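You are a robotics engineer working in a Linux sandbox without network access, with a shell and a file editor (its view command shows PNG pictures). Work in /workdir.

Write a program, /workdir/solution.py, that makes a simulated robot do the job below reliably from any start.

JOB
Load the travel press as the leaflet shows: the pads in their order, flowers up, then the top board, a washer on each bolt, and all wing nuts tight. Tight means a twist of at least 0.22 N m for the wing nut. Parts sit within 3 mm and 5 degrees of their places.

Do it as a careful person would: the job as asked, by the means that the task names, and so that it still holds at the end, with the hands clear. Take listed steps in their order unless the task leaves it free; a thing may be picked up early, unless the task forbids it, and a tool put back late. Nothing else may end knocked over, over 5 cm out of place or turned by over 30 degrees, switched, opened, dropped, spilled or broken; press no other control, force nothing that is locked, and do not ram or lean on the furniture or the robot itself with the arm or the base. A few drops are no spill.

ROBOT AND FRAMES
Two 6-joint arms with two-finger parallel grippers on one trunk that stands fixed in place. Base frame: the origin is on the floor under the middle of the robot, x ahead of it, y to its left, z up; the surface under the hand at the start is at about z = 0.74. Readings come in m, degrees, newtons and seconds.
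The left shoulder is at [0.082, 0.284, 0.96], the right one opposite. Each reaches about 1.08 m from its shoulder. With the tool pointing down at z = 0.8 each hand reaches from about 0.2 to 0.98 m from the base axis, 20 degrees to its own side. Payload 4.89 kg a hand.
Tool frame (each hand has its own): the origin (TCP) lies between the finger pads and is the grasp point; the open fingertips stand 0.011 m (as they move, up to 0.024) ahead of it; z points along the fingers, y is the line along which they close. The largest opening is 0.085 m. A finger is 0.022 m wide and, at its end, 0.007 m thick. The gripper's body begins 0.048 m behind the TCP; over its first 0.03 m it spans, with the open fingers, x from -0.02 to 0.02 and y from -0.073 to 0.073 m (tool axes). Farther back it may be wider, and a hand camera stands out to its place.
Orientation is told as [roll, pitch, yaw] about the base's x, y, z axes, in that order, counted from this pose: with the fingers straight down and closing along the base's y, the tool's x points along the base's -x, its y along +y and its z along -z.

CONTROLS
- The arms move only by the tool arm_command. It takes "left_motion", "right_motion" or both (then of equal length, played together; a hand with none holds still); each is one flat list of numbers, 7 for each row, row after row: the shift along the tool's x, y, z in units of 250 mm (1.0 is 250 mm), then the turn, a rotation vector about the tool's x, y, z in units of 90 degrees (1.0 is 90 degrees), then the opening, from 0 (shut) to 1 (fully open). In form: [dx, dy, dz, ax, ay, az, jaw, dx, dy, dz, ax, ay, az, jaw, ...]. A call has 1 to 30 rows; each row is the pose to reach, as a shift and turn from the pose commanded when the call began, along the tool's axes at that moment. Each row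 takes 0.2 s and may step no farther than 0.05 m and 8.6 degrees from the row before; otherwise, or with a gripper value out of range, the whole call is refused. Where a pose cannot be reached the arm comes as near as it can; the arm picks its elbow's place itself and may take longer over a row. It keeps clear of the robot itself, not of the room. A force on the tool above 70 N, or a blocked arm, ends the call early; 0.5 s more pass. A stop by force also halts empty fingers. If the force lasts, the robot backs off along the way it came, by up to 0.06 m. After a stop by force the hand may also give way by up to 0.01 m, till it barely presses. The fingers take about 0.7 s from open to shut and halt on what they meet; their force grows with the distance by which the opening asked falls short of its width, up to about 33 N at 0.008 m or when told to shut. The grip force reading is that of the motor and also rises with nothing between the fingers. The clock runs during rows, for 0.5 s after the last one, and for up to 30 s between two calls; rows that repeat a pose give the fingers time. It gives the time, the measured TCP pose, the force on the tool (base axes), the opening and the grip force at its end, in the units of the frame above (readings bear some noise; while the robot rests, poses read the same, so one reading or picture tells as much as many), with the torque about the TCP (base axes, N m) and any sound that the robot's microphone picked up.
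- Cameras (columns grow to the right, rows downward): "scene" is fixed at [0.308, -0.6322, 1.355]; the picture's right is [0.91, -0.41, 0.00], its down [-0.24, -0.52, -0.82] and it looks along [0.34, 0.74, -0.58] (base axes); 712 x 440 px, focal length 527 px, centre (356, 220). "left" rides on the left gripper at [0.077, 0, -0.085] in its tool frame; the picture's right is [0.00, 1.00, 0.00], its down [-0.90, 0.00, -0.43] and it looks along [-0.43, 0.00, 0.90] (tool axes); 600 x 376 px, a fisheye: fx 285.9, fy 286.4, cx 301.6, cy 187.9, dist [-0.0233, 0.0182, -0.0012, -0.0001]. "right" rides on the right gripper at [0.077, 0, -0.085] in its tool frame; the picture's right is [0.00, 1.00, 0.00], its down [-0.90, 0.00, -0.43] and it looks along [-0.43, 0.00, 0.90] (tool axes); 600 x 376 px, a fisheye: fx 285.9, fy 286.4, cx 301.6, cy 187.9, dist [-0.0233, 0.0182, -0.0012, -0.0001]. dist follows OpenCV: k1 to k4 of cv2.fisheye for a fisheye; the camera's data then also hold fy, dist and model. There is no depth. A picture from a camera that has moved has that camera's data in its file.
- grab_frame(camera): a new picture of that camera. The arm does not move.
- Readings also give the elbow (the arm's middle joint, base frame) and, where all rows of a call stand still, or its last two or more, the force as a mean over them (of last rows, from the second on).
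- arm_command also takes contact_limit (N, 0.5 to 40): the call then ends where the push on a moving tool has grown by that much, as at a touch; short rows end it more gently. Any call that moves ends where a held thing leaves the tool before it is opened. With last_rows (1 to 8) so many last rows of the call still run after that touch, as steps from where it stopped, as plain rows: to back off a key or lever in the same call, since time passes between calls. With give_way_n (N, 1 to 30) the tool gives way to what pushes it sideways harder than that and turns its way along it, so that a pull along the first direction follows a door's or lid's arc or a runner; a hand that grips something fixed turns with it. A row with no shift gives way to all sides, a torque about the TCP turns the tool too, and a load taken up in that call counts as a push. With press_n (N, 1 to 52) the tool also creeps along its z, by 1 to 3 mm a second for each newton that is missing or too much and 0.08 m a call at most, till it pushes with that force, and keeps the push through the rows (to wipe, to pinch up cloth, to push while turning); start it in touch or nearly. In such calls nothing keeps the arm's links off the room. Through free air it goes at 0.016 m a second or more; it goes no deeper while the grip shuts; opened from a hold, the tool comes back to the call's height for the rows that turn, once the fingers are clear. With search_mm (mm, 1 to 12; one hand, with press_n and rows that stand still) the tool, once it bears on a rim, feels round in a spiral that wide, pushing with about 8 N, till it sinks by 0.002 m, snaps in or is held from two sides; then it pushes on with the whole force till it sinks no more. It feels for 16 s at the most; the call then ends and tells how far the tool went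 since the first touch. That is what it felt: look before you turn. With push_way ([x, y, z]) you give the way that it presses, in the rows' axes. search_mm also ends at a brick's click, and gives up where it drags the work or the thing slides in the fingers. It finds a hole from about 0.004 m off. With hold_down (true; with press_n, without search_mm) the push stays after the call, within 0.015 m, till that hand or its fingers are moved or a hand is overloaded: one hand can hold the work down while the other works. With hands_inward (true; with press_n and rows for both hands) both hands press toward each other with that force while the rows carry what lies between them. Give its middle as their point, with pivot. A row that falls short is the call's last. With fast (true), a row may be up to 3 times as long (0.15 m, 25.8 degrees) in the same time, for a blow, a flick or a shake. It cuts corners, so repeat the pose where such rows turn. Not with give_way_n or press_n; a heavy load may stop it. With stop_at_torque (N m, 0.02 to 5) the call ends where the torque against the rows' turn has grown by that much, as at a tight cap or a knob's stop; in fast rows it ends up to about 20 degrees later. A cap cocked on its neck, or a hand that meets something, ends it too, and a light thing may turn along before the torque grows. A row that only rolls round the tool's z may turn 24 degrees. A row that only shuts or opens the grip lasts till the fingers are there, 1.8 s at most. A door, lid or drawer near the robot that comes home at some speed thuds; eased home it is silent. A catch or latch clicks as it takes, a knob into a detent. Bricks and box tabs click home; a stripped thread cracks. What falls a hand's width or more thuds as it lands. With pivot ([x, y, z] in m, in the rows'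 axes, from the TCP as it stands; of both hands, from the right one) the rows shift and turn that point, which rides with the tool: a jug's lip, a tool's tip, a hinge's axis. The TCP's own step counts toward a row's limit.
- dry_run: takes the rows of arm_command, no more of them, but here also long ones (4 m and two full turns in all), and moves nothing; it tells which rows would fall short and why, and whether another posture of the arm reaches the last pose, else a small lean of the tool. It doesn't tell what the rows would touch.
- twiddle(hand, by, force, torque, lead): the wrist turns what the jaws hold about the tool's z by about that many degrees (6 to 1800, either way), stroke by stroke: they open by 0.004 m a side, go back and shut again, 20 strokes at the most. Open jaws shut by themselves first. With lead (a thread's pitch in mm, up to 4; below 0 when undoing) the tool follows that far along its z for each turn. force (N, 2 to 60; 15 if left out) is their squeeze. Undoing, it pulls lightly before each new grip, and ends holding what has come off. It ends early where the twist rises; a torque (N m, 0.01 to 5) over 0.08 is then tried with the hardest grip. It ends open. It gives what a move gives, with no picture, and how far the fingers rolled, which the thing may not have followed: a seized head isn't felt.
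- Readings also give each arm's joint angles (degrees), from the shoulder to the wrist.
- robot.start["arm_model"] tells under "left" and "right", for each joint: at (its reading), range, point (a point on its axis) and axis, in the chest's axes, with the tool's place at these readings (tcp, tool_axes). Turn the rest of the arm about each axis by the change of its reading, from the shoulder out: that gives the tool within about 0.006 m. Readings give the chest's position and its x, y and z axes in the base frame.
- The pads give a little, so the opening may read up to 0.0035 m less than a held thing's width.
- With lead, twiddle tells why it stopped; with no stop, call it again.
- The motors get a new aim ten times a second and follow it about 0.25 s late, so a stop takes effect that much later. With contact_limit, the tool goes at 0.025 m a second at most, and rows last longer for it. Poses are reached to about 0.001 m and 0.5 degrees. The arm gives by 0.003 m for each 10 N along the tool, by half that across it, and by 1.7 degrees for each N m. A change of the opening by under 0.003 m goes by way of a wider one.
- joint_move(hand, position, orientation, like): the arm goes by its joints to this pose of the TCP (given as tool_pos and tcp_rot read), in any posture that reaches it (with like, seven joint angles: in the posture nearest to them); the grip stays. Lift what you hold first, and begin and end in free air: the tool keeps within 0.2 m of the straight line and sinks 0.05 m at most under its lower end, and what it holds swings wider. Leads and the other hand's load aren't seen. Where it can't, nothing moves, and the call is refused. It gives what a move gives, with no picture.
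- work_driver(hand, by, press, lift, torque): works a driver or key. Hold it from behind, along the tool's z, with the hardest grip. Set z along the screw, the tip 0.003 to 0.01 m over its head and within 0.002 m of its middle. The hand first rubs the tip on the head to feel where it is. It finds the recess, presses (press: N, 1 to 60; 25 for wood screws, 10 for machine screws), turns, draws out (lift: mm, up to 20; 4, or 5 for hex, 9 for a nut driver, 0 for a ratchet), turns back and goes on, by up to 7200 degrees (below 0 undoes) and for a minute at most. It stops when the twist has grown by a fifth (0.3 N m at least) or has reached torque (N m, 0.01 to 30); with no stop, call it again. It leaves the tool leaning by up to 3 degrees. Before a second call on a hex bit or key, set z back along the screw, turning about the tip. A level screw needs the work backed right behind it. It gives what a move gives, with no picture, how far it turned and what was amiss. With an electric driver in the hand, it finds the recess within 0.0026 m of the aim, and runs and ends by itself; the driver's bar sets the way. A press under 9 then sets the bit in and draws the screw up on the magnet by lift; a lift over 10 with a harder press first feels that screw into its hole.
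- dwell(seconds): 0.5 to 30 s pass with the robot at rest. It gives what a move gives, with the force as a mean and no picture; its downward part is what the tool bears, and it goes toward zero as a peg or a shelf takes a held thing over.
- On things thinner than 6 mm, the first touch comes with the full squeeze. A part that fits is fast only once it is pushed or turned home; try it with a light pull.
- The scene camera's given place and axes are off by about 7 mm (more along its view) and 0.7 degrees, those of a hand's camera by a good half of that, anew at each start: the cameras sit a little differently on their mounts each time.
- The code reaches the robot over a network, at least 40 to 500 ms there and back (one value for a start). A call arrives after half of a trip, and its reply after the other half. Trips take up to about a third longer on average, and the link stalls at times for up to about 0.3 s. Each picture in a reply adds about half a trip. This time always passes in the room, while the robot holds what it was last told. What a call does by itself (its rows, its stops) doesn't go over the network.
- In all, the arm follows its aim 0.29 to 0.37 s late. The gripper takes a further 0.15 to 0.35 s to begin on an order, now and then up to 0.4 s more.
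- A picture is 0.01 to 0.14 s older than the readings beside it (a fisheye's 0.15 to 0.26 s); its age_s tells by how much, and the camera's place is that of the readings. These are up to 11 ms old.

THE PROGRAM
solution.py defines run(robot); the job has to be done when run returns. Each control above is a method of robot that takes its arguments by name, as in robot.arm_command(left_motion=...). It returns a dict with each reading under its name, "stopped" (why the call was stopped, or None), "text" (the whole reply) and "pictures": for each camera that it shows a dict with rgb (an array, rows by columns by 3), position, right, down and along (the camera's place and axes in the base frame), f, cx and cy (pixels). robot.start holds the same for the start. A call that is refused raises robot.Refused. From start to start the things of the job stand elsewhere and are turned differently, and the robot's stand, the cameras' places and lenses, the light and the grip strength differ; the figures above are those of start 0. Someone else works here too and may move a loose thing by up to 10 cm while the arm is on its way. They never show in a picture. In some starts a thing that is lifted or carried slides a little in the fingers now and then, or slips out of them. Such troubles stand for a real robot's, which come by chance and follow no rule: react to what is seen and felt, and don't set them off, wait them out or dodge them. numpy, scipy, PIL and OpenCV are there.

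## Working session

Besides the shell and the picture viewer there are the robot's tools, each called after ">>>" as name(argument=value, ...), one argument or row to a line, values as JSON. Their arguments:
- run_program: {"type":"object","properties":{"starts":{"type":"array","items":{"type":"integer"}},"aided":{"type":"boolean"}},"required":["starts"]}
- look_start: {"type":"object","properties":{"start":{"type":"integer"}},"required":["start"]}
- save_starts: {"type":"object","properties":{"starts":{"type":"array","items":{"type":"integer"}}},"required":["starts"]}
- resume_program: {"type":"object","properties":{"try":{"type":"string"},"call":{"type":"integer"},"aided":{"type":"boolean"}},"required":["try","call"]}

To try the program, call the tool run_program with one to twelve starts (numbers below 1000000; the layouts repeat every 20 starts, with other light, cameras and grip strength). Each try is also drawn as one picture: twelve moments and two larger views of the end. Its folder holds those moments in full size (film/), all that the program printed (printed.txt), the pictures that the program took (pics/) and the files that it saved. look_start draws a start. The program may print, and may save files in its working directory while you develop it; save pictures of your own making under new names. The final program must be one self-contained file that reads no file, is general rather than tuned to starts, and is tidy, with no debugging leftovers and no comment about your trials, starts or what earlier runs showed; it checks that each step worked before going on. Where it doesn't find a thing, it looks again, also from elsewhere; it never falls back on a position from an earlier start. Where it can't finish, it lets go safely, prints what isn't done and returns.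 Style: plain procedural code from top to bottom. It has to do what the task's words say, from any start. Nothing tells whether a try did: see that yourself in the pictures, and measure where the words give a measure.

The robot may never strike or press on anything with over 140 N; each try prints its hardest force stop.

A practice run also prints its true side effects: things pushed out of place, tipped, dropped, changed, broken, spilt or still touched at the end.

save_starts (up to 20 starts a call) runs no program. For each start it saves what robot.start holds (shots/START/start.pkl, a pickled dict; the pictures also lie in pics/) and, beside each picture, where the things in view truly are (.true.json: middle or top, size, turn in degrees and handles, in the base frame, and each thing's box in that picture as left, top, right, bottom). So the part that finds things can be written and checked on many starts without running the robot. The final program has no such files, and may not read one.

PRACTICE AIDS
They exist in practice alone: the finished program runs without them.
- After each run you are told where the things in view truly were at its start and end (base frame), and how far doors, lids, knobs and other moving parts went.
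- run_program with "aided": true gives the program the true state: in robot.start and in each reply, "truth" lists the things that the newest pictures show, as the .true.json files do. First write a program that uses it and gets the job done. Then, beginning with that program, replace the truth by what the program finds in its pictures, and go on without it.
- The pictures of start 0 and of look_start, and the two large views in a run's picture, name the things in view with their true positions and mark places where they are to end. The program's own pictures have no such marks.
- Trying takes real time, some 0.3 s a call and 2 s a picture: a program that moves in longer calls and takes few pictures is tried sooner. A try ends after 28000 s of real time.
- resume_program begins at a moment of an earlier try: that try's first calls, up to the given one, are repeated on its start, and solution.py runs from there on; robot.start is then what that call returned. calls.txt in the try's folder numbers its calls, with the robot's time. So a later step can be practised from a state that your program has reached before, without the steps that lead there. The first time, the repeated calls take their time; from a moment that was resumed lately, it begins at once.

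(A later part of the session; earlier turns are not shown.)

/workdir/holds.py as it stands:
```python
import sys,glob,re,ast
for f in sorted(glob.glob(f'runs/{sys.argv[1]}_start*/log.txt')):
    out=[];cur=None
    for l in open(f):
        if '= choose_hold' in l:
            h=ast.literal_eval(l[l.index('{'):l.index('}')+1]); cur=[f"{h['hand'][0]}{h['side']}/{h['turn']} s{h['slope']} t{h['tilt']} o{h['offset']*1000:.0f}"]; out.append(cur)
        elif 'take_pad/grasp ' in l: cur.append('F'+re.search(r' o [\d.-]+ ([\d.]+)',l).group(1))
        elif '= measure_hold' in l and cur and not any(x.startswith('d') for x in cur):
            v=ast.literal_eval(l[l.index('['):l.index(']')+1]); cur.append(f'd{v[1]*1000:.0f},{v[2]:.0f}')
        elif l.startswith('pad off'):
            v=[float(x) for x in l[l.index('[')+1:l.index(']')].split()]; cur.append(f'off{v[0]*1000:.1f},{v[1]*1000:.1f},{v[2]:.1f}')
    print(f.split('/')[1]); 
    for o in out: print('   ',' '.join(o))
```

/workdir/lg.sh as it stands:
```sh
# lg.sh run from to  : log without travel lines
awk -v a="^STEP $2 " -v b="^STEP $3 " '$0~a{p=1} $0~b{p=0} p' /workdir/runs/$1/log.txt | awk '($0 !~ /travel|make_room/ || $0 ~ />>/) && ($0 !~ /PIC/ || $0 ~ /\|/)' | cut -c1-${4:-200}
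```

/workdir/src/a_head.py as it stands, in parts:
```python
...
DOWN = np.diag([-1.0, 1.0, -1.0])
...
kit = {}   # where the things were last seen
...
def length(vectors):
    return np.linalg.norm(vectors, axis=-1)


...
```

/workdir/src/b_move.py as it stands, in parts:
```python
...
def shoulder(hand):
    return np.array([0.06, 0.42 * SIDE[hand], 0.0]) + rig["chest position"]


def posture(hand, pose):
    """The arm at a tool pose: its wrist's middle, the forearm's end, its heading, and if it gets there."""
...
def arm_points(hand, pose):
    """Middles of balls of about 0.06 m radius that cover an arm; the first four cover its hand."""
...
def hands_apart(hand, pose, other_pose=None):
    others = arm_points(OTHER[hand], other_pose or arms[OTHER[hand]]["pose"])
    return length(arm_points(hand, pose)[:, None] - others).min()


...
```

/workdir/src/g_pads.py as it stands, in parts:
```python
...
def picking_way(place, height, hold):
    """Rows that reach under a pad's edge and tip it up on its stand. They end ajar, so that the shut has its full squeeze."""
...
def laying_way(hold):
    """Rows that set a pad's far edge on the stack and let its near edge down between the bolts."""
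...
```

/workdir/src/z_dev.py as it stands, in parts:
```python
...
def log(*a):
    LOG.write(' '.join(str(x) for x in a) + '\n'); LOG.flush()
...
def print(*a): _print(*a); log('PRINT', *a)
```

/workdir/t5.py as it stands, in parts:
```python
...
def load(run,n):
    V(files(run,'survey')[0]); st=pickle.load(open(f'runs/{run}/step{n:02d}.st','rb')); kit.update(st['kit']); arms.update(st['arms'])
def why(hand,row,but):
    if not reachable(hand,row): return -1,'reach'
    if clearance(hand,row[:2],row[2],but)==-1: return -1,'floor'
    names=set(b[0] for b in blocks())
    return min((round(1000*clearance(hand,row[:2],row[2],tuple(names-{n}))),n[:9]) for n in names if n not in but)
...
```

```bash
cd /workdir && sh lg.sh 018_start33 2 4 330 | grep -v "PIC" | sed 's/lay_pad\///' | cut -d'|' -f1 | grep -n "" | awk 'NR<=200' | grep "choose_hold\|PRINT\|>>\|pad off\|STEP" | head -12; grep -B7 -A3 -m1 "PRINT" runs/018_start33/log.txt | cut -d'|' -f1| cut -c1-420
```

```text
1:STEP 2 lay_pad ('green',) call 61
3:   = choose_hold {'hand': 'left', 'side': 90, 'roll': -1, 'turn': 180, 'slope': 45, 'tilt': 27, 'offset': 0, 'depth': 0.016, 'swing': 0}  11.3s
23:pad off green [ 0.0015 -0.0014  0.3002] 0.8125
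25:STEP 3 lay_pad ('yellow',) call 97
27:103 DRY take_pad/choose_hold/allowed right hand would fall short: row 10, 11 (row 10: the arm would meet the robot's body; short by 0.018 m and 16.0 degrees; another posture of the arm reaches the last pose)
28:104 DRY take_pad/choose_hold/allowed right hand would fall short: row 10 (row 10: the arm would meet the robot's body; short by 0.01 m and 5.0 degrees; another posture of the arm reaches the last pose)
29:105 DRY take_pad/choose_hold/allowed right hand would fall short: row 10, 11 (row 10: the arm would meet the robot's body; short by 0.012 m and 15.0 degrees; another posture of the arm reaches the last pose)
30:106 DRY take_pad/choose_hold/allowed right hand would fall short: row 9, 10, 11 (row 9: the arm would meet the robot's body; short by 0.003 m and 2.0 degrees; another posture of the arm reaches the last pose)
31:107 DRY take_pad/choose_hold/allowed right hand would fall short: row 9, 10 (row 9: the arm would meet the robot's body; short by 0.018 m and 15.0 degrees; another posture of the arm reaches the last pose)
32:108 DRY take_pad/choose_hold/allowed right hand would fall short: row 10, 11 (row 10: the arm would meet the robot's body; short by 0.018 m and 17.0 degrees; another posture of the arm reaches the last pose)
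33:109 DRY take_pad/choose_hold/allowed right hand would fall short: row 10 (row 10: the arm would meet the robot's body; short by 0.006 m and 4.0 degrees; another posture of the arm reaches the last pose)
34:110 DRY take_pad/choose_hold/allowed right hand would fall short: row 10 (row 10: the arm would meet the robot's body; short by 0.012 m and 6.0 degrees; another posture of the arm reaches the last pose)
279 302.4 lay_pad l [650.6,41.3,871.7] [66.0,-0.1,-44.5] [-0.7,-0.3,0.1] T 0.0 o 3.7 32.3  
280 305.2 lay_pad l [650.5,40.2,827.1] [66.0,-0.1,-44.5] [0.5,-0.5,0.1] T 0.0 o 3.7 32.0  
281 306.7 lay_pad l [653.1,43.2,825.0] [66.0,-0.1,-44.5] [-0.1,0.3,-0.8] T 0.0 o 3.7 32.2  
282 309.0 lay_pad l [654.1,45.2,798.1] [45.2,0.2,-44.5] [-0.2,0.8,-0.6] T 0.01 o 26.5 0.2  
283 311.1 lay_pad l [640.7,31.5,797.8] [45.1,0.0,-44.5] [-0.3,0.2,0.3] T -0.03 o 26.5 0.0  
284 312.6 lay_pad l [598.3,-9.9,878.2] [45.2,0.0,-44.6] [-0.4,0.5,-0.1] T 0.01 o 26.5 0.1  
286 314.0 lay_pad/confirm_layer/locate_press/look_near/look/travel/make_room l [598.6,-9.7,878.2] [45.1,0.0,-44.5] [0.4,-0.7,-0.2] T 0.0 o 26.5 0.1 >> left hand out of reach, approached as far as the arm can: row 1 (row 1: the arm would meet the other arm; shor 
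PRINT lay_pad yellow - the left arm fell short
287 315.1 let_go l [598.6,-9.7,878.2] [45.1,0.0,-44.5] [0.4,-0.7,-0.6] T -0.03 o 26.5 0.1 >> left hand out of reach, approached as far as the arm can: row 1 (row 1: the arm would meet the other arm; shor 
288 316.2 let_go r [662.5,162.0,913.6] [0.0,13.9,88.3] [0.2,0.2,0.0] T -0.01 o 85.3 0.0  
289 317.3 let_go l [598.6,-9.7,878.2] [45.1,0.0,-44.5] [0.6,-0.5,-0.8] T -0.02 o 26.5 0.1  
```

View /workdir/runs/018_start33/film.png

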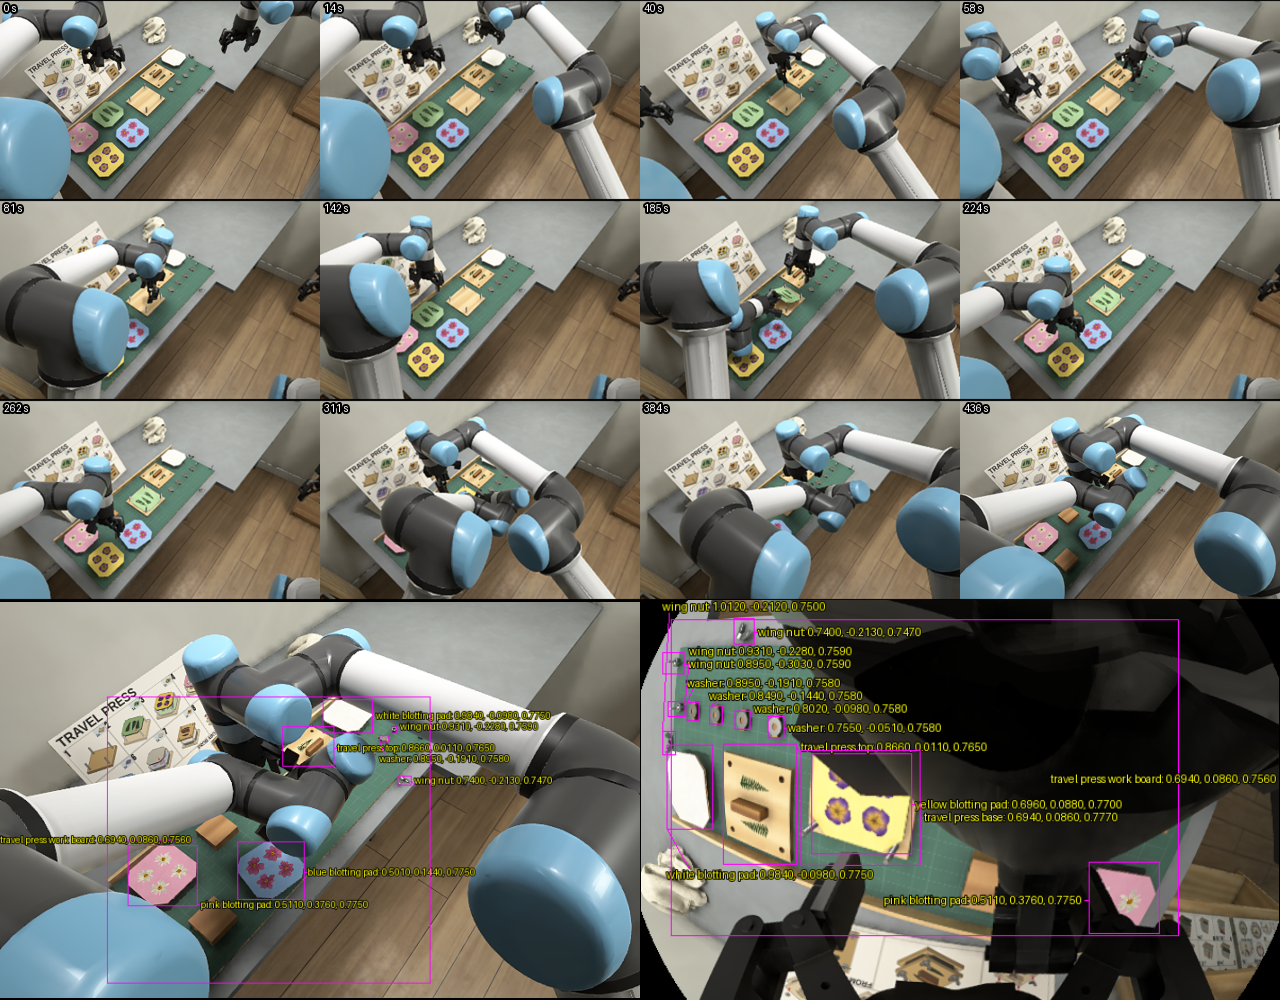

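```bash
cd /workdir && cat t8.py; cat > t9.py <<'E'
exec(open('t5.py').read().split("if __name__")[0])
import re,ast
def poses(run):
    cur={}
    for l in open(f'runs/{run}/log.txt'):
        m=re.match(r'(\d+) [\d.]+ (\S*) ([lr]) (\[.*?\]) (\[.*?\])',l)
        if m:
            cur['left' if m[3]=='l' else 'right']=(np.array(eval(m[4]))/1000,Rotation.from_euler('xyz',eval(m[5]),degrees=True).as_matrix()@DOWN)
            if len(cur)==2: yield m[1],m[2],dict(cur),l
if __name__=='__main__':
  load('018_start33',2)
  for run in ('018_start20','018_start35','018_start38','018_start31'):
    print(run,sorted((round(hands_apart('left',c['left'],c['right']),3),w[:22]) for n,w,c,l in poses(run))[:1],sorted((round(hands_apart('left',c['left'],c['right']),3),w[:22]) for n,w,c,l in poses(run) if 'tight' not in w and w)[:1])
  last=None
  for n,w,c,l in poses('018_start33'):
    d=length(arm_points('left',c['left'])[:,None]-arm_points('right',c['right'])); a=round(d.min(),3)
    if a<0.2 and (last is None or abs(a-last)>.003 or 'passed' in l): print(n,w[-40:],a,np.unravel_index(d.argmin(),d.shape),'HIT' if 'passed' in l else 'SHORT' if 'other arm' in l else '')
    last=a
  for slope,tilt,off in ((45,27,0),(45,27,-.018),(45,33,0),(52,33,0),(45,39,0)):
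    name,hand='green','right'
    hold=dict(hand=hand,side=90,roll=1,turn=0,slope=slope,tilt=tilt,offset=off,depth=.016,swing=0)
    p,l=picking_way(*kit['sheets'][name],hold),laying_way(hold); but=(name,name+' stand')
    print(name,slope,tilt,off,*[why(hand,r,but) for r in (p[0],p[5],p[-1])],'|',*[why(hand,r,but+('press',)) for r in (l[0],l[2],l[-1])],[round(length(posture(hand,r)[1]-shoulder(hand)),3) for r in (p[0],p[-1],l[0],l[2],l[-1])])
E
python t9.py | sed 's/np.[a-z0-9]*//g'; grep -m3 "blue\[" runs/018_start33/log.txt | cut -c1-100,300-700 | tail -2;  grep -n "blue\[50[0-5]" runs/018_start33/log.txt | head -1 | cut -c1-250; grep "= choose_hold" runs/018_start33/log.txt
```

```text
exec(open('t5.py').read().split("if __name__")[0])
allowed=lambda *a:True
for s in (1,3,5,9,12,13,18,19):
    load(f'015_start{s}',2); out=[]
    for name in PAD_ORDER:
        t=time.time()
        try: h=choose_hold(name); out.append(f"{h['hand'][0]} s{h['side']} r{h['roll']} t{h['turn']} {h['slope']}/{h['tilt']} {h['offset']*1000:.0f} ({time.time()-t:.0f}s)")
        except Mishap: out.append('none')
        del kit['sheets'][name]; kit['stack']+=.004
    print(s,kit['mat'],' | '.join(out))
for f in sorted(glob.glob('runs/015*/s00*survey.pkl')):
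    v=V(f)
    if v['pose'][0][2]<1.0: continue
    r=see_sheet(v,'top',[*v['pose'][0][:2],kit['mat'][2]],.01,.25)
    if r and length(inner(flat(kit['mat']),[*r[0][:2],0])[:2]-[.068,-.175])>.04: print(f,r,kit['mat']); sheet([draw(v,[placed(flat(r[0],.01),BOARD_EDGE)])],1)
018_start20 [((0.126), 'tighten_nut/take_anew')] [((0.15), 'lay_pad')]
018_start35 [((0.126), 'tighten_nut/feels_tigh')] [((0.152), 'lay_pad')]
018_start38 [((0.129), 'tighten_nut/take_anew')] [((0.151), 'lay_pad')]
018_start31 [((0.127), 'tighten_nut/take_anew')] [((0.151), 'lay_pad')]
80 lay_pad 0.152 ((1), (1)) 
87 lay_pad 0.174 ((1), (1)) 
89 lay_pad 0.191 ((1), (1)) 
273 y_pad/locate_press/look_near/look/travel 0.158 ((13), (18)) 
276 lay_pad 0.162 ((1), (1)) 
280 lay_pad 0.184 ((1), (1)) 
282 lay_pad 0.154 ((9), (0)) 
283 lay_pad 0.165 ((9), (0)) 
284 lay_pad 0.11 ((7), (14)) 
292 e_sheet/look_near/look/allowed/make_room 0.084 ((1), (1)) SHORT
360 withdraw/travel/make_room 0.07 ((1), (1)) HIT
362 let_go 0.075 ((1), (1)) 
366 withdraw/travel/make_room 0.073 ((1), (1)) HIT
372 withdraw/travel/make_room 0.073 ((2), (1)) HIT
378 withdraw/travel/make_room 0.069 ((2), (1)) HIT
380 let_go 0.073 ((3), (0)) 
384 withdraw/travel/make_room 0.062 ((3), (0)) HIT
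386 let_go 0.065 ((3), (0)) 
390 withdraw/travel/make_room 0.061 ((3), (0)) SHORT
green 45 27 0 (2, 'press') (-1, 'reach') (-1, 'reach') | (59, 'bolt') (30, 'bolt') (14, 'top') [(0.804), (0.826), (0.808), (0.8), (0.778)]
green 45 27 -0.018 (-1, 'reach') (-1, 'reach') (-1, 'reach') | (-1, 'reach') (-1, 'reach') (14, 'top') [(0.822), (0.843), (0.823), (0.816), (0.794)]
green 45 33 0 (2, 'press') (4, 'bolt') (-1, 'reach') | (71, 'bolt') (30, 'bolt') (14, 'top') [(0.804), (0.815), (0.795), (0.786), (0.778)]
green 52 33 0 (3, 'bolt') (4, 'bolt') (-1, 'reach') | (71, 'bolt') (30, 'bolt') (14, 'top') [(0.796), (0.815), (0.795), (0.786), (0.778)]
green 45 39 0 (2, 'press') (4, 'bolt') (24, 'bolt') | (81, 'bolt') (37, 'bolt') (14, 'top') [(0.804), (0.807), (0.784), (0.773), (0.778)]
1 1.2  r [693.4,-290.0,1048.1] [0.0,0.0,0.0] [-0.2,-0.4,-0.3] T 0.0 o 85.3 0.1  | green[620,267,775][895,-191,758]-45,0 wing[895,-303,759]-52,0 wing[1012,-212,750]45,0 wing[740,-213,747]-71,90 wing[931,-228,759]144,0 work[694,86,756]-45,0 base[694,86,777]-45,0
74 164.4 lay_pad/travel l [560.9,219.3,888.3] [-60.1,-0.3,45.0] [-0.2,0.3,0.3] T -0.01 o 4.5 32.0  |
49:74 164.4 lay_pad/travel l [560.9,219.3,888.3] [-60.1,-0.3,45.0] [-0.2,0.3,0.3] T -0.01 o 4.5 32.0  | green[603,172,852]130,30 blue[501,144,775]-57,0
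   = choose_hold {'hand': 'left', 'side': 90, 'roll': -1, 'turn': 180, 'slope': 45, 'tilt': 27, 'offset': 0, 'depth': 0.016, 'swing': 0}  11.3s
   = choose_hold {'hand': 'left', 'side': 0, 'roll': 1, 'turn': 0, 'slope': 45, 'tilt': 21, 'offset': 0, 'depth': 0.016, 'swing': 0}  7.8s
```

```bash
cd /workdir && grep -B4 -m1 "slipped out" runs/015_start15/log.txt | cut -c1-260; python slips.py 018; python holds.py 018 | grep -v "d1[4-8],-\?[01] " | grep -v "^018" | head -20; grep -h "pad off" runs/018_start*/log.txt | python -c "
import sys,numpy as np
a=np.array([[float(x) for x in l[l.index('[')+1:].replace(']','').split()] for l in sys.stdin]); print(np.abs(a).max(0),a.min(0),np.hypot(a[:,0],a[:,1]).max())"
```

```text
382 587.4 lay_washer/pick_up/come_down/centre r [447.7,-152.2,802.1] [0.2,0.0,-0.2] [0.3,0.0,-0.2] T -0.01 o 36.4 0.1  
383 589.3 lay_washer/pick_up/come_down/sink r [447.9,-152.2,780.3] [0.2,0.0,-0.2] [0.5,0.5,-1.2] T 0.0 o 36.4 0.0  
384 590.6 lay_washer/pick_up/grasp r [448.8,-152.5,780.6] [0.2,0.0,-0.2] [0.0,-0.5,-0.7] T 0.02 o 24.0 31.6  | washe[448,-152,758]-90,2
385 592.0 lay_washer/pick_up r [448.4,-151.6,798.1] [0.2,0.1,-0.2] [0.2,-1.0,-0.1] T -0.01 o 0.1 25.9 >> stopped in row 4 (right hand): the held thing left the tool; the commanded pose is now the measured one | washe[448,-139,755]-90,24
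PRINT lay_washer (-1, -1) - the part slipped out of the fingers
018_start20 14 grasps 
018_start22 17 grasps 611:wing:hop:[0.1,0.3,1.8]t0
018_start26 7 grasps 106:lay_pad/take_pad:OUT
018_start27 14 grasps 
018_start28 17 grasps 
018_start30 14 grasps 
018_start31 16 grasps 
018_start32 16 grasps 
018_start33 2 grasps 75:green:travel:[4.0,-0.7,0.5]t30
018_start34 14 grasps 458:wing:travel:[-0.7,0.4,2.9]t0
018_start35 16 grasps 420:wing:sink:[1.1,-0.2,1.2]t0
018_start38 18 grasps 532:wing:sink:[0.6,-0.3,2.4]t0
    r90/0 s45 t27 o-18 F17.6 d6,-1 off-0.1,1.7,-0.2
    l-90/0 s45 t21 o10 F17.6 d6,1 off-0.0,-1.7,0.3
    r90/0 s52 t27 o10 F17.4 d9,0 off0.1,1.9,-0.1
    r90/0 s45 t27 o-18 F21.3 d4,-1 off-0.3,1.7,-0.2
    l-90/0 s45 t21 o10 F21.3 d11,1 off-0.0,-1.7,-0.1
    r90/0 s45 t27 o10 F21.3 d7,0 off-0.1,1.9,-0.4
    l-90/0 s45 t21 o10 F33.8
    l-90/0 s45 t21 o10 F29.3
    l-90/0 s45 t21 o10 F30.1
    l-90/90 s45 t21 o0 F30.8
    l-90/90 s45 t21 o0 F30.5
    l-90/90 s45 t21 o0 F29.3
    r90/0 s45 t21 o10 F37.5 d13,0 off0.0,2.0,-0.2
    r90/0 s45 t27 o-18 F29.3 d3,-0 off0.3,1.6,0.5
    r90/0 s58 t27 o10 F28.6 d6,1 off-0.1,1.8,0.1
    l-90/0 s45 t21 o10 F30.9 d12,1 off-0.1,-1.9,-0.0
    l-90/0 s45 t21 o0 F30.8 d11,0 off-0.0,-1.8,-0.1
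    r90/0 s45 t27 o-18 F19.5 d9,-1 off0.0,1.4,0.0
    r90/0 s45 t27 o10 F20.7 d13,0 off-0.2,1.9,-0.3
    l90/180 s45 t27 o0 F32.3 d14,4 off1.5,-1.4,0.3
[0.0015     0.0022     1.0915     0.97916667] [-5.00000000e-04 -2.20000000e-03 -1.09150000e+00  6.73611111e-01] 0.002220360331117452
```

```bash
cd /workdir && for s in 22 28 32; do grep -B36 -m1 "PRINT start_nut" runs/018_start$s/log.txt | grep -v "hop \|DRY\|PIC\|centre" | head -14 | python -c "
import sys,re
for l in sys.stdin:
    w=re.findall(r'wing\[\d+,-?\d+,(?:8[1-9]|7[7-9])\d\]-?\d+,\d+|top\S+',l)
    print(l.split('|')[0].split('>>')[0].split(' T ')[0].replace('start_nut/','').strip()[:130], *w)
"; echo; done
```

```text
593 1023.0 take_nut/pick_up/grasp l [363.6,-335.4,769.1] [-0.1,0.0,-22.5] [0.3,0.8,0.6]
594 1024.6 take_nut/pick_up l [363.1,-335.1,798.5] [-0.1,0.0,-22.5] [-0.1,0.2,-0.4] wing[363,-335,780]-112,1
595 1030.0 feel_bolt/hover/travel l [487.8,18.2,855.5] [0.0,-0.2,110.3] [0.1,-0.8,0.4] wing[488,18,837]21,1
597 1032.6 feel_bolt/hover/sink l [491.1,16.4,839.7] [0.0,-0.2,110.3] [0.6,-0.3,-0.5] wing[491,16,821]21,1
598 1034.7 feel_bolt/sink l [490.4,16.4,833.5] [0.0,-0.2,110.3] [-0.4,-1.0,0.6] wing[490,16,815]21,1
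599 1035.7 feel_bolt/picture l [490.4,16.4,833.6] [0.0,-0.2,110.3] [0.2,-0.5,0.7] wing[491,16,815]21,1
in hand 0.34 [ 0.0004  0.0008 -0.    ] -0.0005 0 [-0.0005  0.      0.0191]
= feel_bolt [0.4957, 0.0185, 0.8336]  0.1s
604 1040.7 seat/sink l [495.7,17.8,833.5] [0.0,-0.2,110.3] [0.2,0.0,0.6] wing[496,18,815]21,5
606 1043.6 seat/sink l [494.8,18.2,832.6] [0.1,-0.2,110.3] [-1.2,0.2,0.7] top[551,69,800]-92,0 wing[495,18,813]21,0
608 1046.9 seat/sink l [495.6,17.8,832.8] [0.0,-0.2,110.3] [0.0,0.1,-0.4] top[552,69,800]-92,0 wing[496,18,814]21,0
610 1049.9 seat/sink l [496.3,19.0,833.3] [0.0,-0.2,110.3] [-0.8,-0.1,0.4] top[553,72,800]-92,0 wing[496,19,814]20,0
612 1052.4 seat/sink l [494.2,18.2,834.9] [0.0,-0.2,110.3] [-0.4,0.1,0.5] wing[494,18,815]20,0
614 1055.1 seat/sink l [497.8,17.3,834.7] [0.0,-0.2,110.3] [0.2,-0.6,0.6] wing[498,18,815]20,0

508 810.1 take_nut/pick_up/come_down/travel r [642.2,-140.3,801.4] [0.0,0.1,0.0] [0.6,-0.5,0.0]
509 812.2 take_nut/pick_up/come_down/sink r [642.3,-142.5,778.3] [0.0,0.1,0.0] [-0.1,0.2,-0.6]
511 815.1 take_nut/pick_up/grasp r [643.0,-141.2,777.4] [-0.1,0.1,0.0] [-0.5,0.2,0.2]
512 816.6 take_nut/pick_up r [643.7,-141.0,807.4] [-0.1,0.1,0.0] [-0.6,0.0,0.4] wing[643,-141,789]90,1
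513 822.7 feel_bolt/hover/travel r [549.6,67.3,854.8] [0.1,0.0,174.1] [0.5,-0.6,-0.3] wing[550,67,837]-96,1
515 825.2 feel_bolt/hover/sink r [548.8,68.1,838.8] [0.1,0.0,174.1] [0.6,-0.5,-0.9] wing[549,68,821]-96,1
516 827.3 feel_bolt/sink r [549.0,68.3,832.6] [0.1,0.0,174.1] [-0.6,-1.1,-0.2] wing[550,68,815]-96,1
in hand 0.42 [ 0.0003 -0.     -0.    ] -0.0008 0 [0.0002 0.     0.0184]
= feel_bolt [0.5497, 0.0749, 0.8326]  0.2s
520 831.4 seat/sink r [549.9,73.9,832.7] [0.1,0.0,174.1] [-0.9,-0.1,0.7] top[604,19,800]-91,0 wing[550,74,815]-96,5
522 834.0 seat/sink r [550.0,73.8,832.6] [0.1,0.0,174.1] [-0.9,-0.4,0.2]
524 836.6 seat/sink r [549.9,73.9,832.7] [0.1,0.0,174.1] [0.5,-0.3,0.6]
526 839.1 seat/sink r [550.7,75.7,832.8] [0.1,0.0,174.1] [0.4,-0.3,-0.1] top[603,21,800]-92,0 wing[551,76,815]-95,5
528 841.5 seat/sink r [548.6,75.2,833.8] [0.1,0.0,174.1] [0.3,0.2,0.5] wing[549,75,815]-95,5

= see_nut [0.5079, [[0.3441, 0.0219, 0.758], [0.9, 0.3, 68.5]]]  7.7s
530 952.9 take_nut/pick_up/come_down/travel r [344.0,22.4,801.5] [0.1,0.2,68.5] [-1.2,-0.4,0.0]
531 955.1 take_nut/pick_up/come_down/sink r [343.9,21.3,777.9] [0.1,0.2,68.5] [-0.5,0.3,0.4]
532 957.1 take_nut/pick_up/grasp r [343.9,21.3,777.8] [0.1,0.2,68.5] [0.8,0.8,1.1]
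533 958.6 take_nut/pick_up r [343.6,21.0,808.0] [0.1,0.2,68.5] [0.9,0.4,-0.1] wing[344,21,789]158,0
534 963.3 feel_bolt/hover/travel r [554.4,59.2,855.3] [-0.1,-0.1,173.0] [-0.2,0.6,0.0] wing[554,59,837]-97,0
535 965.1 feel_bolt/hover/sink r [554.2,59.1,838.8] [-0.1,-0.1,173.0] [-0.1,0.5,-0.3] wing[554,59,820]-97,0
536 967.3 feel_bolt/sink r [554.5,59.5,833.4] [-0.1,-0.1,173.0] [-0.5,-1.1,1.2] wing[554,60,815]-97,0
in hand 0.4 [ 0.0009 -0.0001 -0.    ] -0.0004 0 [-0.0007  0.      0.0188]
= feel_bolt [0.5545, 0.0657, 0.8334]  0.1s
540 972.0 seat/sink r [554.1,65.4,833.9] [-0.1,-0.1,173.5] [-0.1,0.9,0.3] top[501,120,800]-92,0 wing[554,65,815]-97,5
542 975.1 seat/sink r [555.1,65.2,832.6] [-0.1,-0.1,173.5] [-0.1,-0.2,0.5] wing[555,65,813]-97,0
544 978.2 seat/sink r [554.3,65.1,832.8] [-0.1,-0.1,173.5] [0.9,0.3,0.4] wing[554,65,814]-97,2
546 981.2 seat/sink r [555.3,65.7,833.1] [-0.1,-0.1,173.5] [0.0,-0.2,-0.9] top[502,121,800]-91,0 wing[555,66,814]-97,2
```

```bash
cd /workdir && wc -l src/* && cat src/a_head.py src/b_move.py
```

```text
  161 src/a_head.py
  244 src/b_move.py
  134 src/c_cam.py
  214 src/d_find.py
  123 src/e_room.py
  155 src/f_survey.py
  148 src/g_pads.py
  389 src/h_parts.py
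   57 src/y_run.py
   66 src/z_dev.py
 1691 total
"""Load the travel press: five pads, the top board, four washers, four tight wing nuts.

Lengths are in metres and angles in degrees. A pose is (position, rotation matrix) in the
base frame; a place is (x, y, yaw) of a thing that lies flat.
"""
import itertools

import cv2
import numpy as np
from scipy.optimize import least_squares, linear_sum_assignment
from scipy.spatial.transform import Rotation

# The kit, and the order of the pads on its leaflet.
PAD_ORDER = ["green", "yellow", "pink", "blue", "white"]
MAT_HALF, MAT_THICK, RAIL_HALF = (0.16, 0.42), 0.009, 0.005
STAND_HALF, STAND_HEIGHT = 0.036, 0.024
PAD_HALF, PAD_SIDE, PAD_THICK = 0.062, 0.0385, 0.004
BOARD_HALF, BASE_THICK, TOP_THICK = 0.07, 0.015, 0.01
HANDLE_HALF, HANDLE_HEIGHT = (0.008, 0.031), 0.022
BOLT_SPAN, BOLT_RADIUS, BOLT_HEIGHT = 0.054, 0.004, 0.056
WASHER_RADIUS, WASHER_HOLE, WASHER_THICK, STRIP_HEIGHT = 0.012, 0.0042, 0.002, 0.008
NUT_SPAN, NUT_HEIGHT, NUT_HOLE, PITCH = 0.039, 0.02, 0.0045, 0.00125
BOSS_RADIUS, BOSS_HEIGHT, WING_HALF = 0.0076, 0.009, 0.0019
WING = np.array([(7, 1.5), (12, 4), (19.3, 12.5), (19.3, 17.5), (15.5, 20), (11, 18.5), (6.5, 9)]) / 1000
PRESS_HEIGHT = BASE_THICK + len(PAD_ORDER) * PAD_THICK + TOP_THICK
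TIGHT = 0.36  # N m at the wrist: the 0.22 asked for, and a margin for the noise of its reading
CORNERS = [(1, 1), (-1, 1), (1, -1), (-1, -1)]

# The robot.
SIDE = {"left": 1, "right": -1}
OTHER = {"left": "right", "right": "left"}
TABLE_ABOUT = 0.74
UPPER_ARM, FOREARM = 0.425, 0.392
OPEN = 0.085
LENS = np.array([0.077, 0.0, -0.085])
DOWN = np.diag([-1.0, 1.0, -1.0])
UP = np.array([0.0, 0.0, 1.0])

rig = {}   # the robot and its newest readings
arms = {}  # for each hand: the commanded pose and opening, and its camera's correction
kit = {}   # where the things were last seen


class Mishap(Exception):
    """A step did not work."""


# ---------------------------------------------------------------- geometry

def turned(vector):
    return cv2.Rodrigues(np.radians(np.asarray(vector, float)))[0]


def rx(angle):
    return turned([angle, 0, 0])


def ry(angle):
    return turned([0, angle, 0])


def rz(angle):
    return turned([0, 0, angle])


def turn_of(rot):
    return Rotation.from_matrix(rot).as_rotvec(degrees=True)


def wrap(angle, period=360):
    return (angle + period / 2) % period - period / 2


def length(vectors):
    return np.linalg.norm(vectors, axis=-1)


def unit(vectors):
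    return vectors / (length(vectors)[..., None] + 1e-12)


def bearing(vector):
    return np.degrees(np.arctan2(vector[1], vector[0]))


def flat(place, height=0.0):
    """The pose of a place, at a height over the mat."""
    return np.array([place[0], place[1], kit["level"] + height]), rz(place[2])


def outer(pose, points):
    return pose[0] + np.asarray(points, float) @ pose[1].T


def inner(pose, points):
    return (np.asarray(points, float) - pose[0]) @ pose[1]


def chain(pose, within):
    return outer(pose, within[0]), pose[1] @ within[1]


def relative(pose, other):
    return inner(pose, other[0]), pose[1].T @ other[1]


def inverse(pose):
    return relative(pose, (np.zeros(3), np.eye(3)))


def raised(pose, by):
    return pose[0] + UP * by, pose[1]


def gap_between(pose, other):
    return length(pose[0] - other[0]) + 0.002 * length(turn_of(pose[1].T @ other[1]))


def tilt_of(rot):
    return np.degrees(np.arccos(np.clip(rot[2, 2], -1, 1)))


def polygon(corners, step=0.004):
    """Points along an anticlockwise outline, and its direction at each."""
    corners = np.array([[x, y, 0.0] for x, y in corners])
    points, ways = [], []
    for a, b in zip(corners, np.roll(corners, -1, axis=0)):
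        count = max(2, int(length(b - a) / step))
        points += [a + (b - a) * (i + 1) / (count + 1) for i in range(count)]
        ways += [unit(b - a)] * count
    return np.array(points), np.array(ways)


def oblong(x, y, step=0.004):
    return polygon([(x, -y), (x, y), (-x, y), (-x, -y)], step)


def circle(radius, count=36):
    angles = np.arange(count) * 2 * np.pi / count
    spokes = np.stack([np.cos(angles), np.sin(angles), 0 * angles], axis=1)
    return radius * spokes, np.cross(UP, spokes)


def pad_outline():
    a, b = PAD_HALF, PAD_SIDE
    return polygon([(a, -b), (a, b), (b, a), (-b, a), (-a, b), (-a, -b), (-b, -a), (b, -a)], 0.003)


def placed(pose, outline):
    return outer(pose, outline[0]), outline[1] @ pose[1].T


def joined(outlines):
    return tuple(np.concatenate(part) for part in zip(*outlines))


PAD_EDGE = pad_outline()
BOARD_EDGE = oblong(BOARD_HALF, BOARD_HALF, 0.0025)
WING_EDGE = polygon(WING, 0.0012)


# ---------------------------------------------------------------- the arms

def measured(hand):
    rot = Rotation.from_euler("xyz", rig[hand + "_tcp_rot"], degrees=True).as_matrix()
    return np.array(rig[hand + "_tool_pos"], float), rot @ DOWN


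def opening(hand):
    return rig[hand + "_opening"]


def tip(jaw):
    """How far the fingertips stand ahead of the TCP."""
    return float(np.interp(jaw, [0, 0.024, 0.04, 0.06, OPEN], [0.024, 0.024, 0.0227, 0.019, 0.011]))


def gripper_pieces(jaw):
    """Points on the fingers, their links, the palm and the camera, in the tool frame."""
    def piece(a, b, count):
        across = np.linspace(0, 1, 5)
        rings = np.linspace(a, b, count)
        return np.array([[x * (2 * u - 1), y0 + (y1 - y0) * v, z] for x, y0, y1, z in rings
                         for u in across for v in across if u in (0, 1) or v in (0, 1)])

    y, z = jaw / 2, tip(jaw)
    finger = [piece([0.011, y, y + 0.007, z], [0.011, y, y + 0.007, z - 0.007], 2),
              piece([0.011, y, y + 0.013, z - 0.007], [0.011, y, y + 0.013, z - 0.038], 7),
              piece([0.02, y + 0.002, y + 0.031, z - 0.04], [0.02, 0.005, 0.064 + 0.12 * jaw, z - 0.09], 9)]
    pieces = finger + [points * [1, -1, 1] for points in finger]
    pieces.append(np.concatenate([circle(0.04, 20)[0] - UP * back for back in np.linspace(0.078, 0.2, 8)]))
    pieces.append(piece([0.02, -0.018, 0.018, 0.01], [0.02, -0.018, 0.018, -0.035], 4) + LENS + [0.006, 0, 0])
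    return pieces


def shoulder(hand):
    return np.array([0.06, 0.42 * SIDE[hand], 0.0]) + rig["chest position"]


def posture(hand, pose):
    """The arm at a tool pose: its wrist's middle, the forearm's end, its heading, and if it gets there."""
    wrist = pose[0] - 0.242 * pose[1][:, 2]
    span = wrist - shoulder(hand)
    heading = bearing(span) + SIDE[hand] * np.degrees(np.arcsin(0.134 / max(length(span[:2]), 0.14)))
    across = rz(heading)[:, 1]
    link = np.cross(pose[1][:, 2], across)
    forearm = wrist - 0.1 * unit(link) + 0.127 * SIDE[hand] * across
    possible = (0.22 < length(forearm - shoulder(hand)) < 0.811 and length(link) > 0.3
                and pose[1][:, 0] @ unit(link) < np.cos(np.radians(12)))
    return wrist, forearm, heading, possible


def arm_points(hand, pose):
    """Middles of balls of about 0.06 m radius that cover an arm; the first four cover its hand."""
    wrist, forearm, heading, _ = posture(hand, pose)
    across, span = rz(heading)[:, 1], forearm - shoulder(hand)
    along = min(UPPER_ARM, (UPPER_ARM ** 2 - FOREARM ** 2 + span @ span) / (2 * length(span)))
    elbow = shoulder(hand) + unit(span) * along + np.cross(unit(span), across) * np.sqrt(UPPER_ARM ** 2 - along ** 2)
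    return np.concatenate([[outer(pose, LENS * [0.7, 1, 1])], np.linspace(outer(pose, [0, 0, -0.03]), wrist, 5),
                           np.linspace(wrist, forearm, 4), np.linspace(forearm, elbow, 8),
                           np.linspace(elbow, shoulder(hand), 8) - 0.135 * SIDE[hand] * across])


def reachable(hand, pose):
    wrist, _, _, possible = posture(hand, pose)
    return possible and length((wrist - shoulder(OTHER[hand]))[:2]) > 0.3


def hands_apart(hand, pose, other_pose=None):
    others = arm_points(OTHER[hand], other_pose or arms[OTHER[hand]]["pose"])
    return length(arm_points(hand, pose)[:, None] - others).min()


def call(control, **arguments):
    try:
        reply = getattr(rig["robot"], control)(**arguments)
    except rig["robot"].Refused as refusal:
        raise Mishap(f"{control} was refused: {refusal}")
    rig.update({key: value for key, value in reply.items() if key.startswith(("left_", "right_"))})
    return reply


def numbers_of(start, rows):
    return [float(value) for position, rot, jaw in rows
            for value in (*inner(start, position) / 0.25, *turn_of(start[1].T @ rot) / 90, jaw / OPEN)]


def rows_along(hand, way, step=0.045, turn=8.3):
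    """Rows through the (position, rotation, opening) points of a way; None keeps a value."""
    rows = [(*arms[hand]["pose"], arms[hand]["jaw"])]
    for point in way:
        last = rows[-1]
        position, rot, jaw = (old if new is None else new for old, new in zip(last, point))
        swing = turn_of(last[1].T @ rot)
        count = int(max(1, np.ceil(length(position - last[0]) / step), np.ceil(length(swing) / turn)))
        rows += [(last[0] + (position - last[0]) * share, last[1] @ turned(swing * share), jaw)
                 for share in np.arange(1, count + 1) / count]
    return rows[1:]


def holds(hand):
    """Whether the fingers stand as far apart as their load is wide."""
    return -0.003 < opening(hand) - arms[hand]["load"] < 0.006


def track(hand, rows, reply, pressed):
    """Follow the commanded pose through a call. A stop leaves it in doubt, which later readings mend."""
    arm, start, (position, rot) = arms[hand], arms[hand]["pose"], measured(hand)
    arm["pose"], arm["jaw"] = rows[-1][:2], rows[-1][2]
    if reply["stopped"] and "row's line" in reply["text"]:
        way, axis = unit(rows[-1][0] - start[0]), unit(turn_of(start[1].T @ rows[0][1]).round(6))
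        arm["pose"] = (start[0] + way * (way @ (position - start[0])),
                       start[1] @ turned(axis * (axis @ turn_of(start[1].T @ rot))))
        arm["doubt"] = arm["doubt"] + 0.3 * way ** 2
    elif reply["stopped"] or pressed or gap_between(arm["pose"], (position, rot)) > 0.01:
        arm["pose"], arm["doubt"] = (position, rot), np.ones(3)
    elif length(np.array(rig[hand + "_force"])) < 2.5 and length(rows[-1][0] - start[0]) > 0.002:
        share = arm["doubt"] / (arm["doubt"] + 2)
        arm["pose"] = arm["pose"][0] + share * (position - arm["pose"][0]), arm["pose"][1]
        arm["doubt"] = arm["doubt"] * (1 - share)


def play(hand, rows, **options):
    """Run rows, and tell whether the touch or the twist that was asked for ended them."""
    while rows:
        part, rows = rows[:30], rows[30:]
        reply = call("arm_command", **{hand + "_motion": numbers_of(arms[hand]["pose"], part)}, **options)
        track(hand, part, reply, "press_n" in options)
        stopped = reply["stopped"] or ""
        if arms[hand]["load"] and not holds(hand):
            arms[hand]["load"] = None
            raise Mishap("the part slipped out of the fingers")
        if "left the tool" in stopped:
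            done = np.argmin([gap_between(row, arms[hand]["pose"]) for row in part])
            rows = rows_along(hand, part[done:] + rows)
        elif "asked" in stopped:
            return True
        elif stopped:
            raise Mishap(stopped)
        elif "out of reach" in reply["text"] and not rows and gap_between(part[-1], measured(hand)) > 0.006:
            raise Mishap(f"the {hand} arm fell short")
    return False


def move(hand, position=None, rot=None, jaw=None, step=0.045, turn=8.3, **options):
    return play(hand, rows_along(hand, [(position, rot, jaw)], step, turn), **options)


def shift(hand, by, **options):
    return move(hand, arms[hand]["pose"][0] + by, **options)


def sink(hand, depth, step=0.002, limit=3):
    """Go down till something is touched, and tell whether it was."""
    return shift(hand, -UP * depth, step=step, contact_limit=limit)


def centre(hand, point, axes=(1, 1, 0)):
    """Take out the miss that the joints' friction leaves."""
    for _ in range(3):
        miss = (point - measured(hand)[0]) * axes
        if length(miss) > 0.001:
            shift(hand, 0.7 * miss)


def grasp(hand, width):
    """Shut the fingers on a part of a given width, or with None on whatever is there."""
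    move(hand, jaw=0.0)
    arms[hand].update({"load": width or max(opening(hand), 0.005), "way back": []})
    if not holds(hand):
        release(hand)
        raise Mishap("the fingers missed the part")


def release(hand, room=0.01):
    arms[hand]["load"] = None
    move(hand, jaw=min(OPEN, opening(hand) + room))


def lean_and_yaw(hand, pose):
    """A tool's rotation as a lean from straight down after a yaw that the last joint can give."""
    axis = np.cross(-UP, pose[1][:, 2])
    lean = unit(axis) * np.degrees(np.arctan2(length(axis), -pose[1][2, 2]))
    heading = posture(hand, pose)[2]
    return np.array([*lean, heading + wrap(bearing(-(turned(-lean) @ pose[1])[:, 0]) - heading)])


def way_to(hand, pose, jaw=None, height=0.135):
    """A way to a pose: up to a height over the mat, across, and down with a slow end."""
    start = arms[hand]["pose"]
    ends = [np.array([*position[:2], max(position[2], kit["level"] + height)]) for position in (start[0], pose[0])]
    first, last = lean_and_yaw(hand, start), lean_and_yaw(hand, pose)
    count = int(max(length(ends[1] - ends[0]) / 0.044, length(last - first) / 8)) + 1
    way = [(ends[0], None, None)]
    for share in np.arange(1, count + 1) / count:
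        angles = first + (last - first) * share
        position, rot = ends[0] + (ends[1] - ends[0]) * share, turned(angles[:3]) @ rz(angles[3]) @ DOWN
        ahead = rz(posture(hand, (position, rot))[2])[:, 0]
        tries = (position - ahead * back for back in (0, 0.015, 0.03, -0.02, 0.05, -0.04, 0.08))
        way.append((next((spot for spot in tries if reachable(hand, (spot, rot))), position), rot, jaw))
    return way + [(pose[0] + UP * 0.004, None, None), (pose[0] + UP * 0.001, None, None), (*pose, None)]


def allowed(hand, way):
    """Whether the robot itself finds every point of a way in reach, once an idle other hand has made room."""
    rows = rows_along(hand, way, step=0.3, turn=45)
    rows = [rows[int(i)] for i in np.linspace(0, len(rows) - 1, min(len(rows), 30))]
    motion = {hand + "_motion": numbers_of(arms[hand]["pose"], rows)}
    try:
        text = call("dry_run", **motion)["text"]
    except Mishap:
        return False
    if "other arm" in text and make_room(hand, rows, 0.25):
        text = call("dry_run", **motion)["text"]
    return "short" not in text


def rest_pose(hand):
    return np.array([0.46, 0.52 * SIDE[hand], kit["level"] + 0.25]), DOWN


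def busy(hand):
    return bool(arms[hand]["load"] or arms[hand]["pressing"])


def make_room(hand, poses, needed=0.17):
    """Send the other hand aside if it is idle and near any of these poses; tells whether it went."""
    def room(pose):
        return min(needed, min(hands_apart(hand, each[:2], pose) for each in poses))

    other = OTHER[hand]
    aside = [(rest_pose(other)[0] + [-0.6 * out, SIDE[other] * out, 0], DOWN) for out in (0, 0.1, 0.2)]
    pose = max([arms[other]["pose"]] + aside, key=room)
    if busy(other) or gap_between(pose, arms[other]["pose"]) < 0.02:
        return False
    play(other, rows_along(other, way_to(other, pose)))
    return True


def travel(hand, pose, jaw=None, height=0.135):
    rows = rows_along(hand, way_to(hand, pose, jaw, height), 0.03 if arms[hand]["load"] else 0.045)
    make_room(hand, rows)
    play(hand, rows)
```

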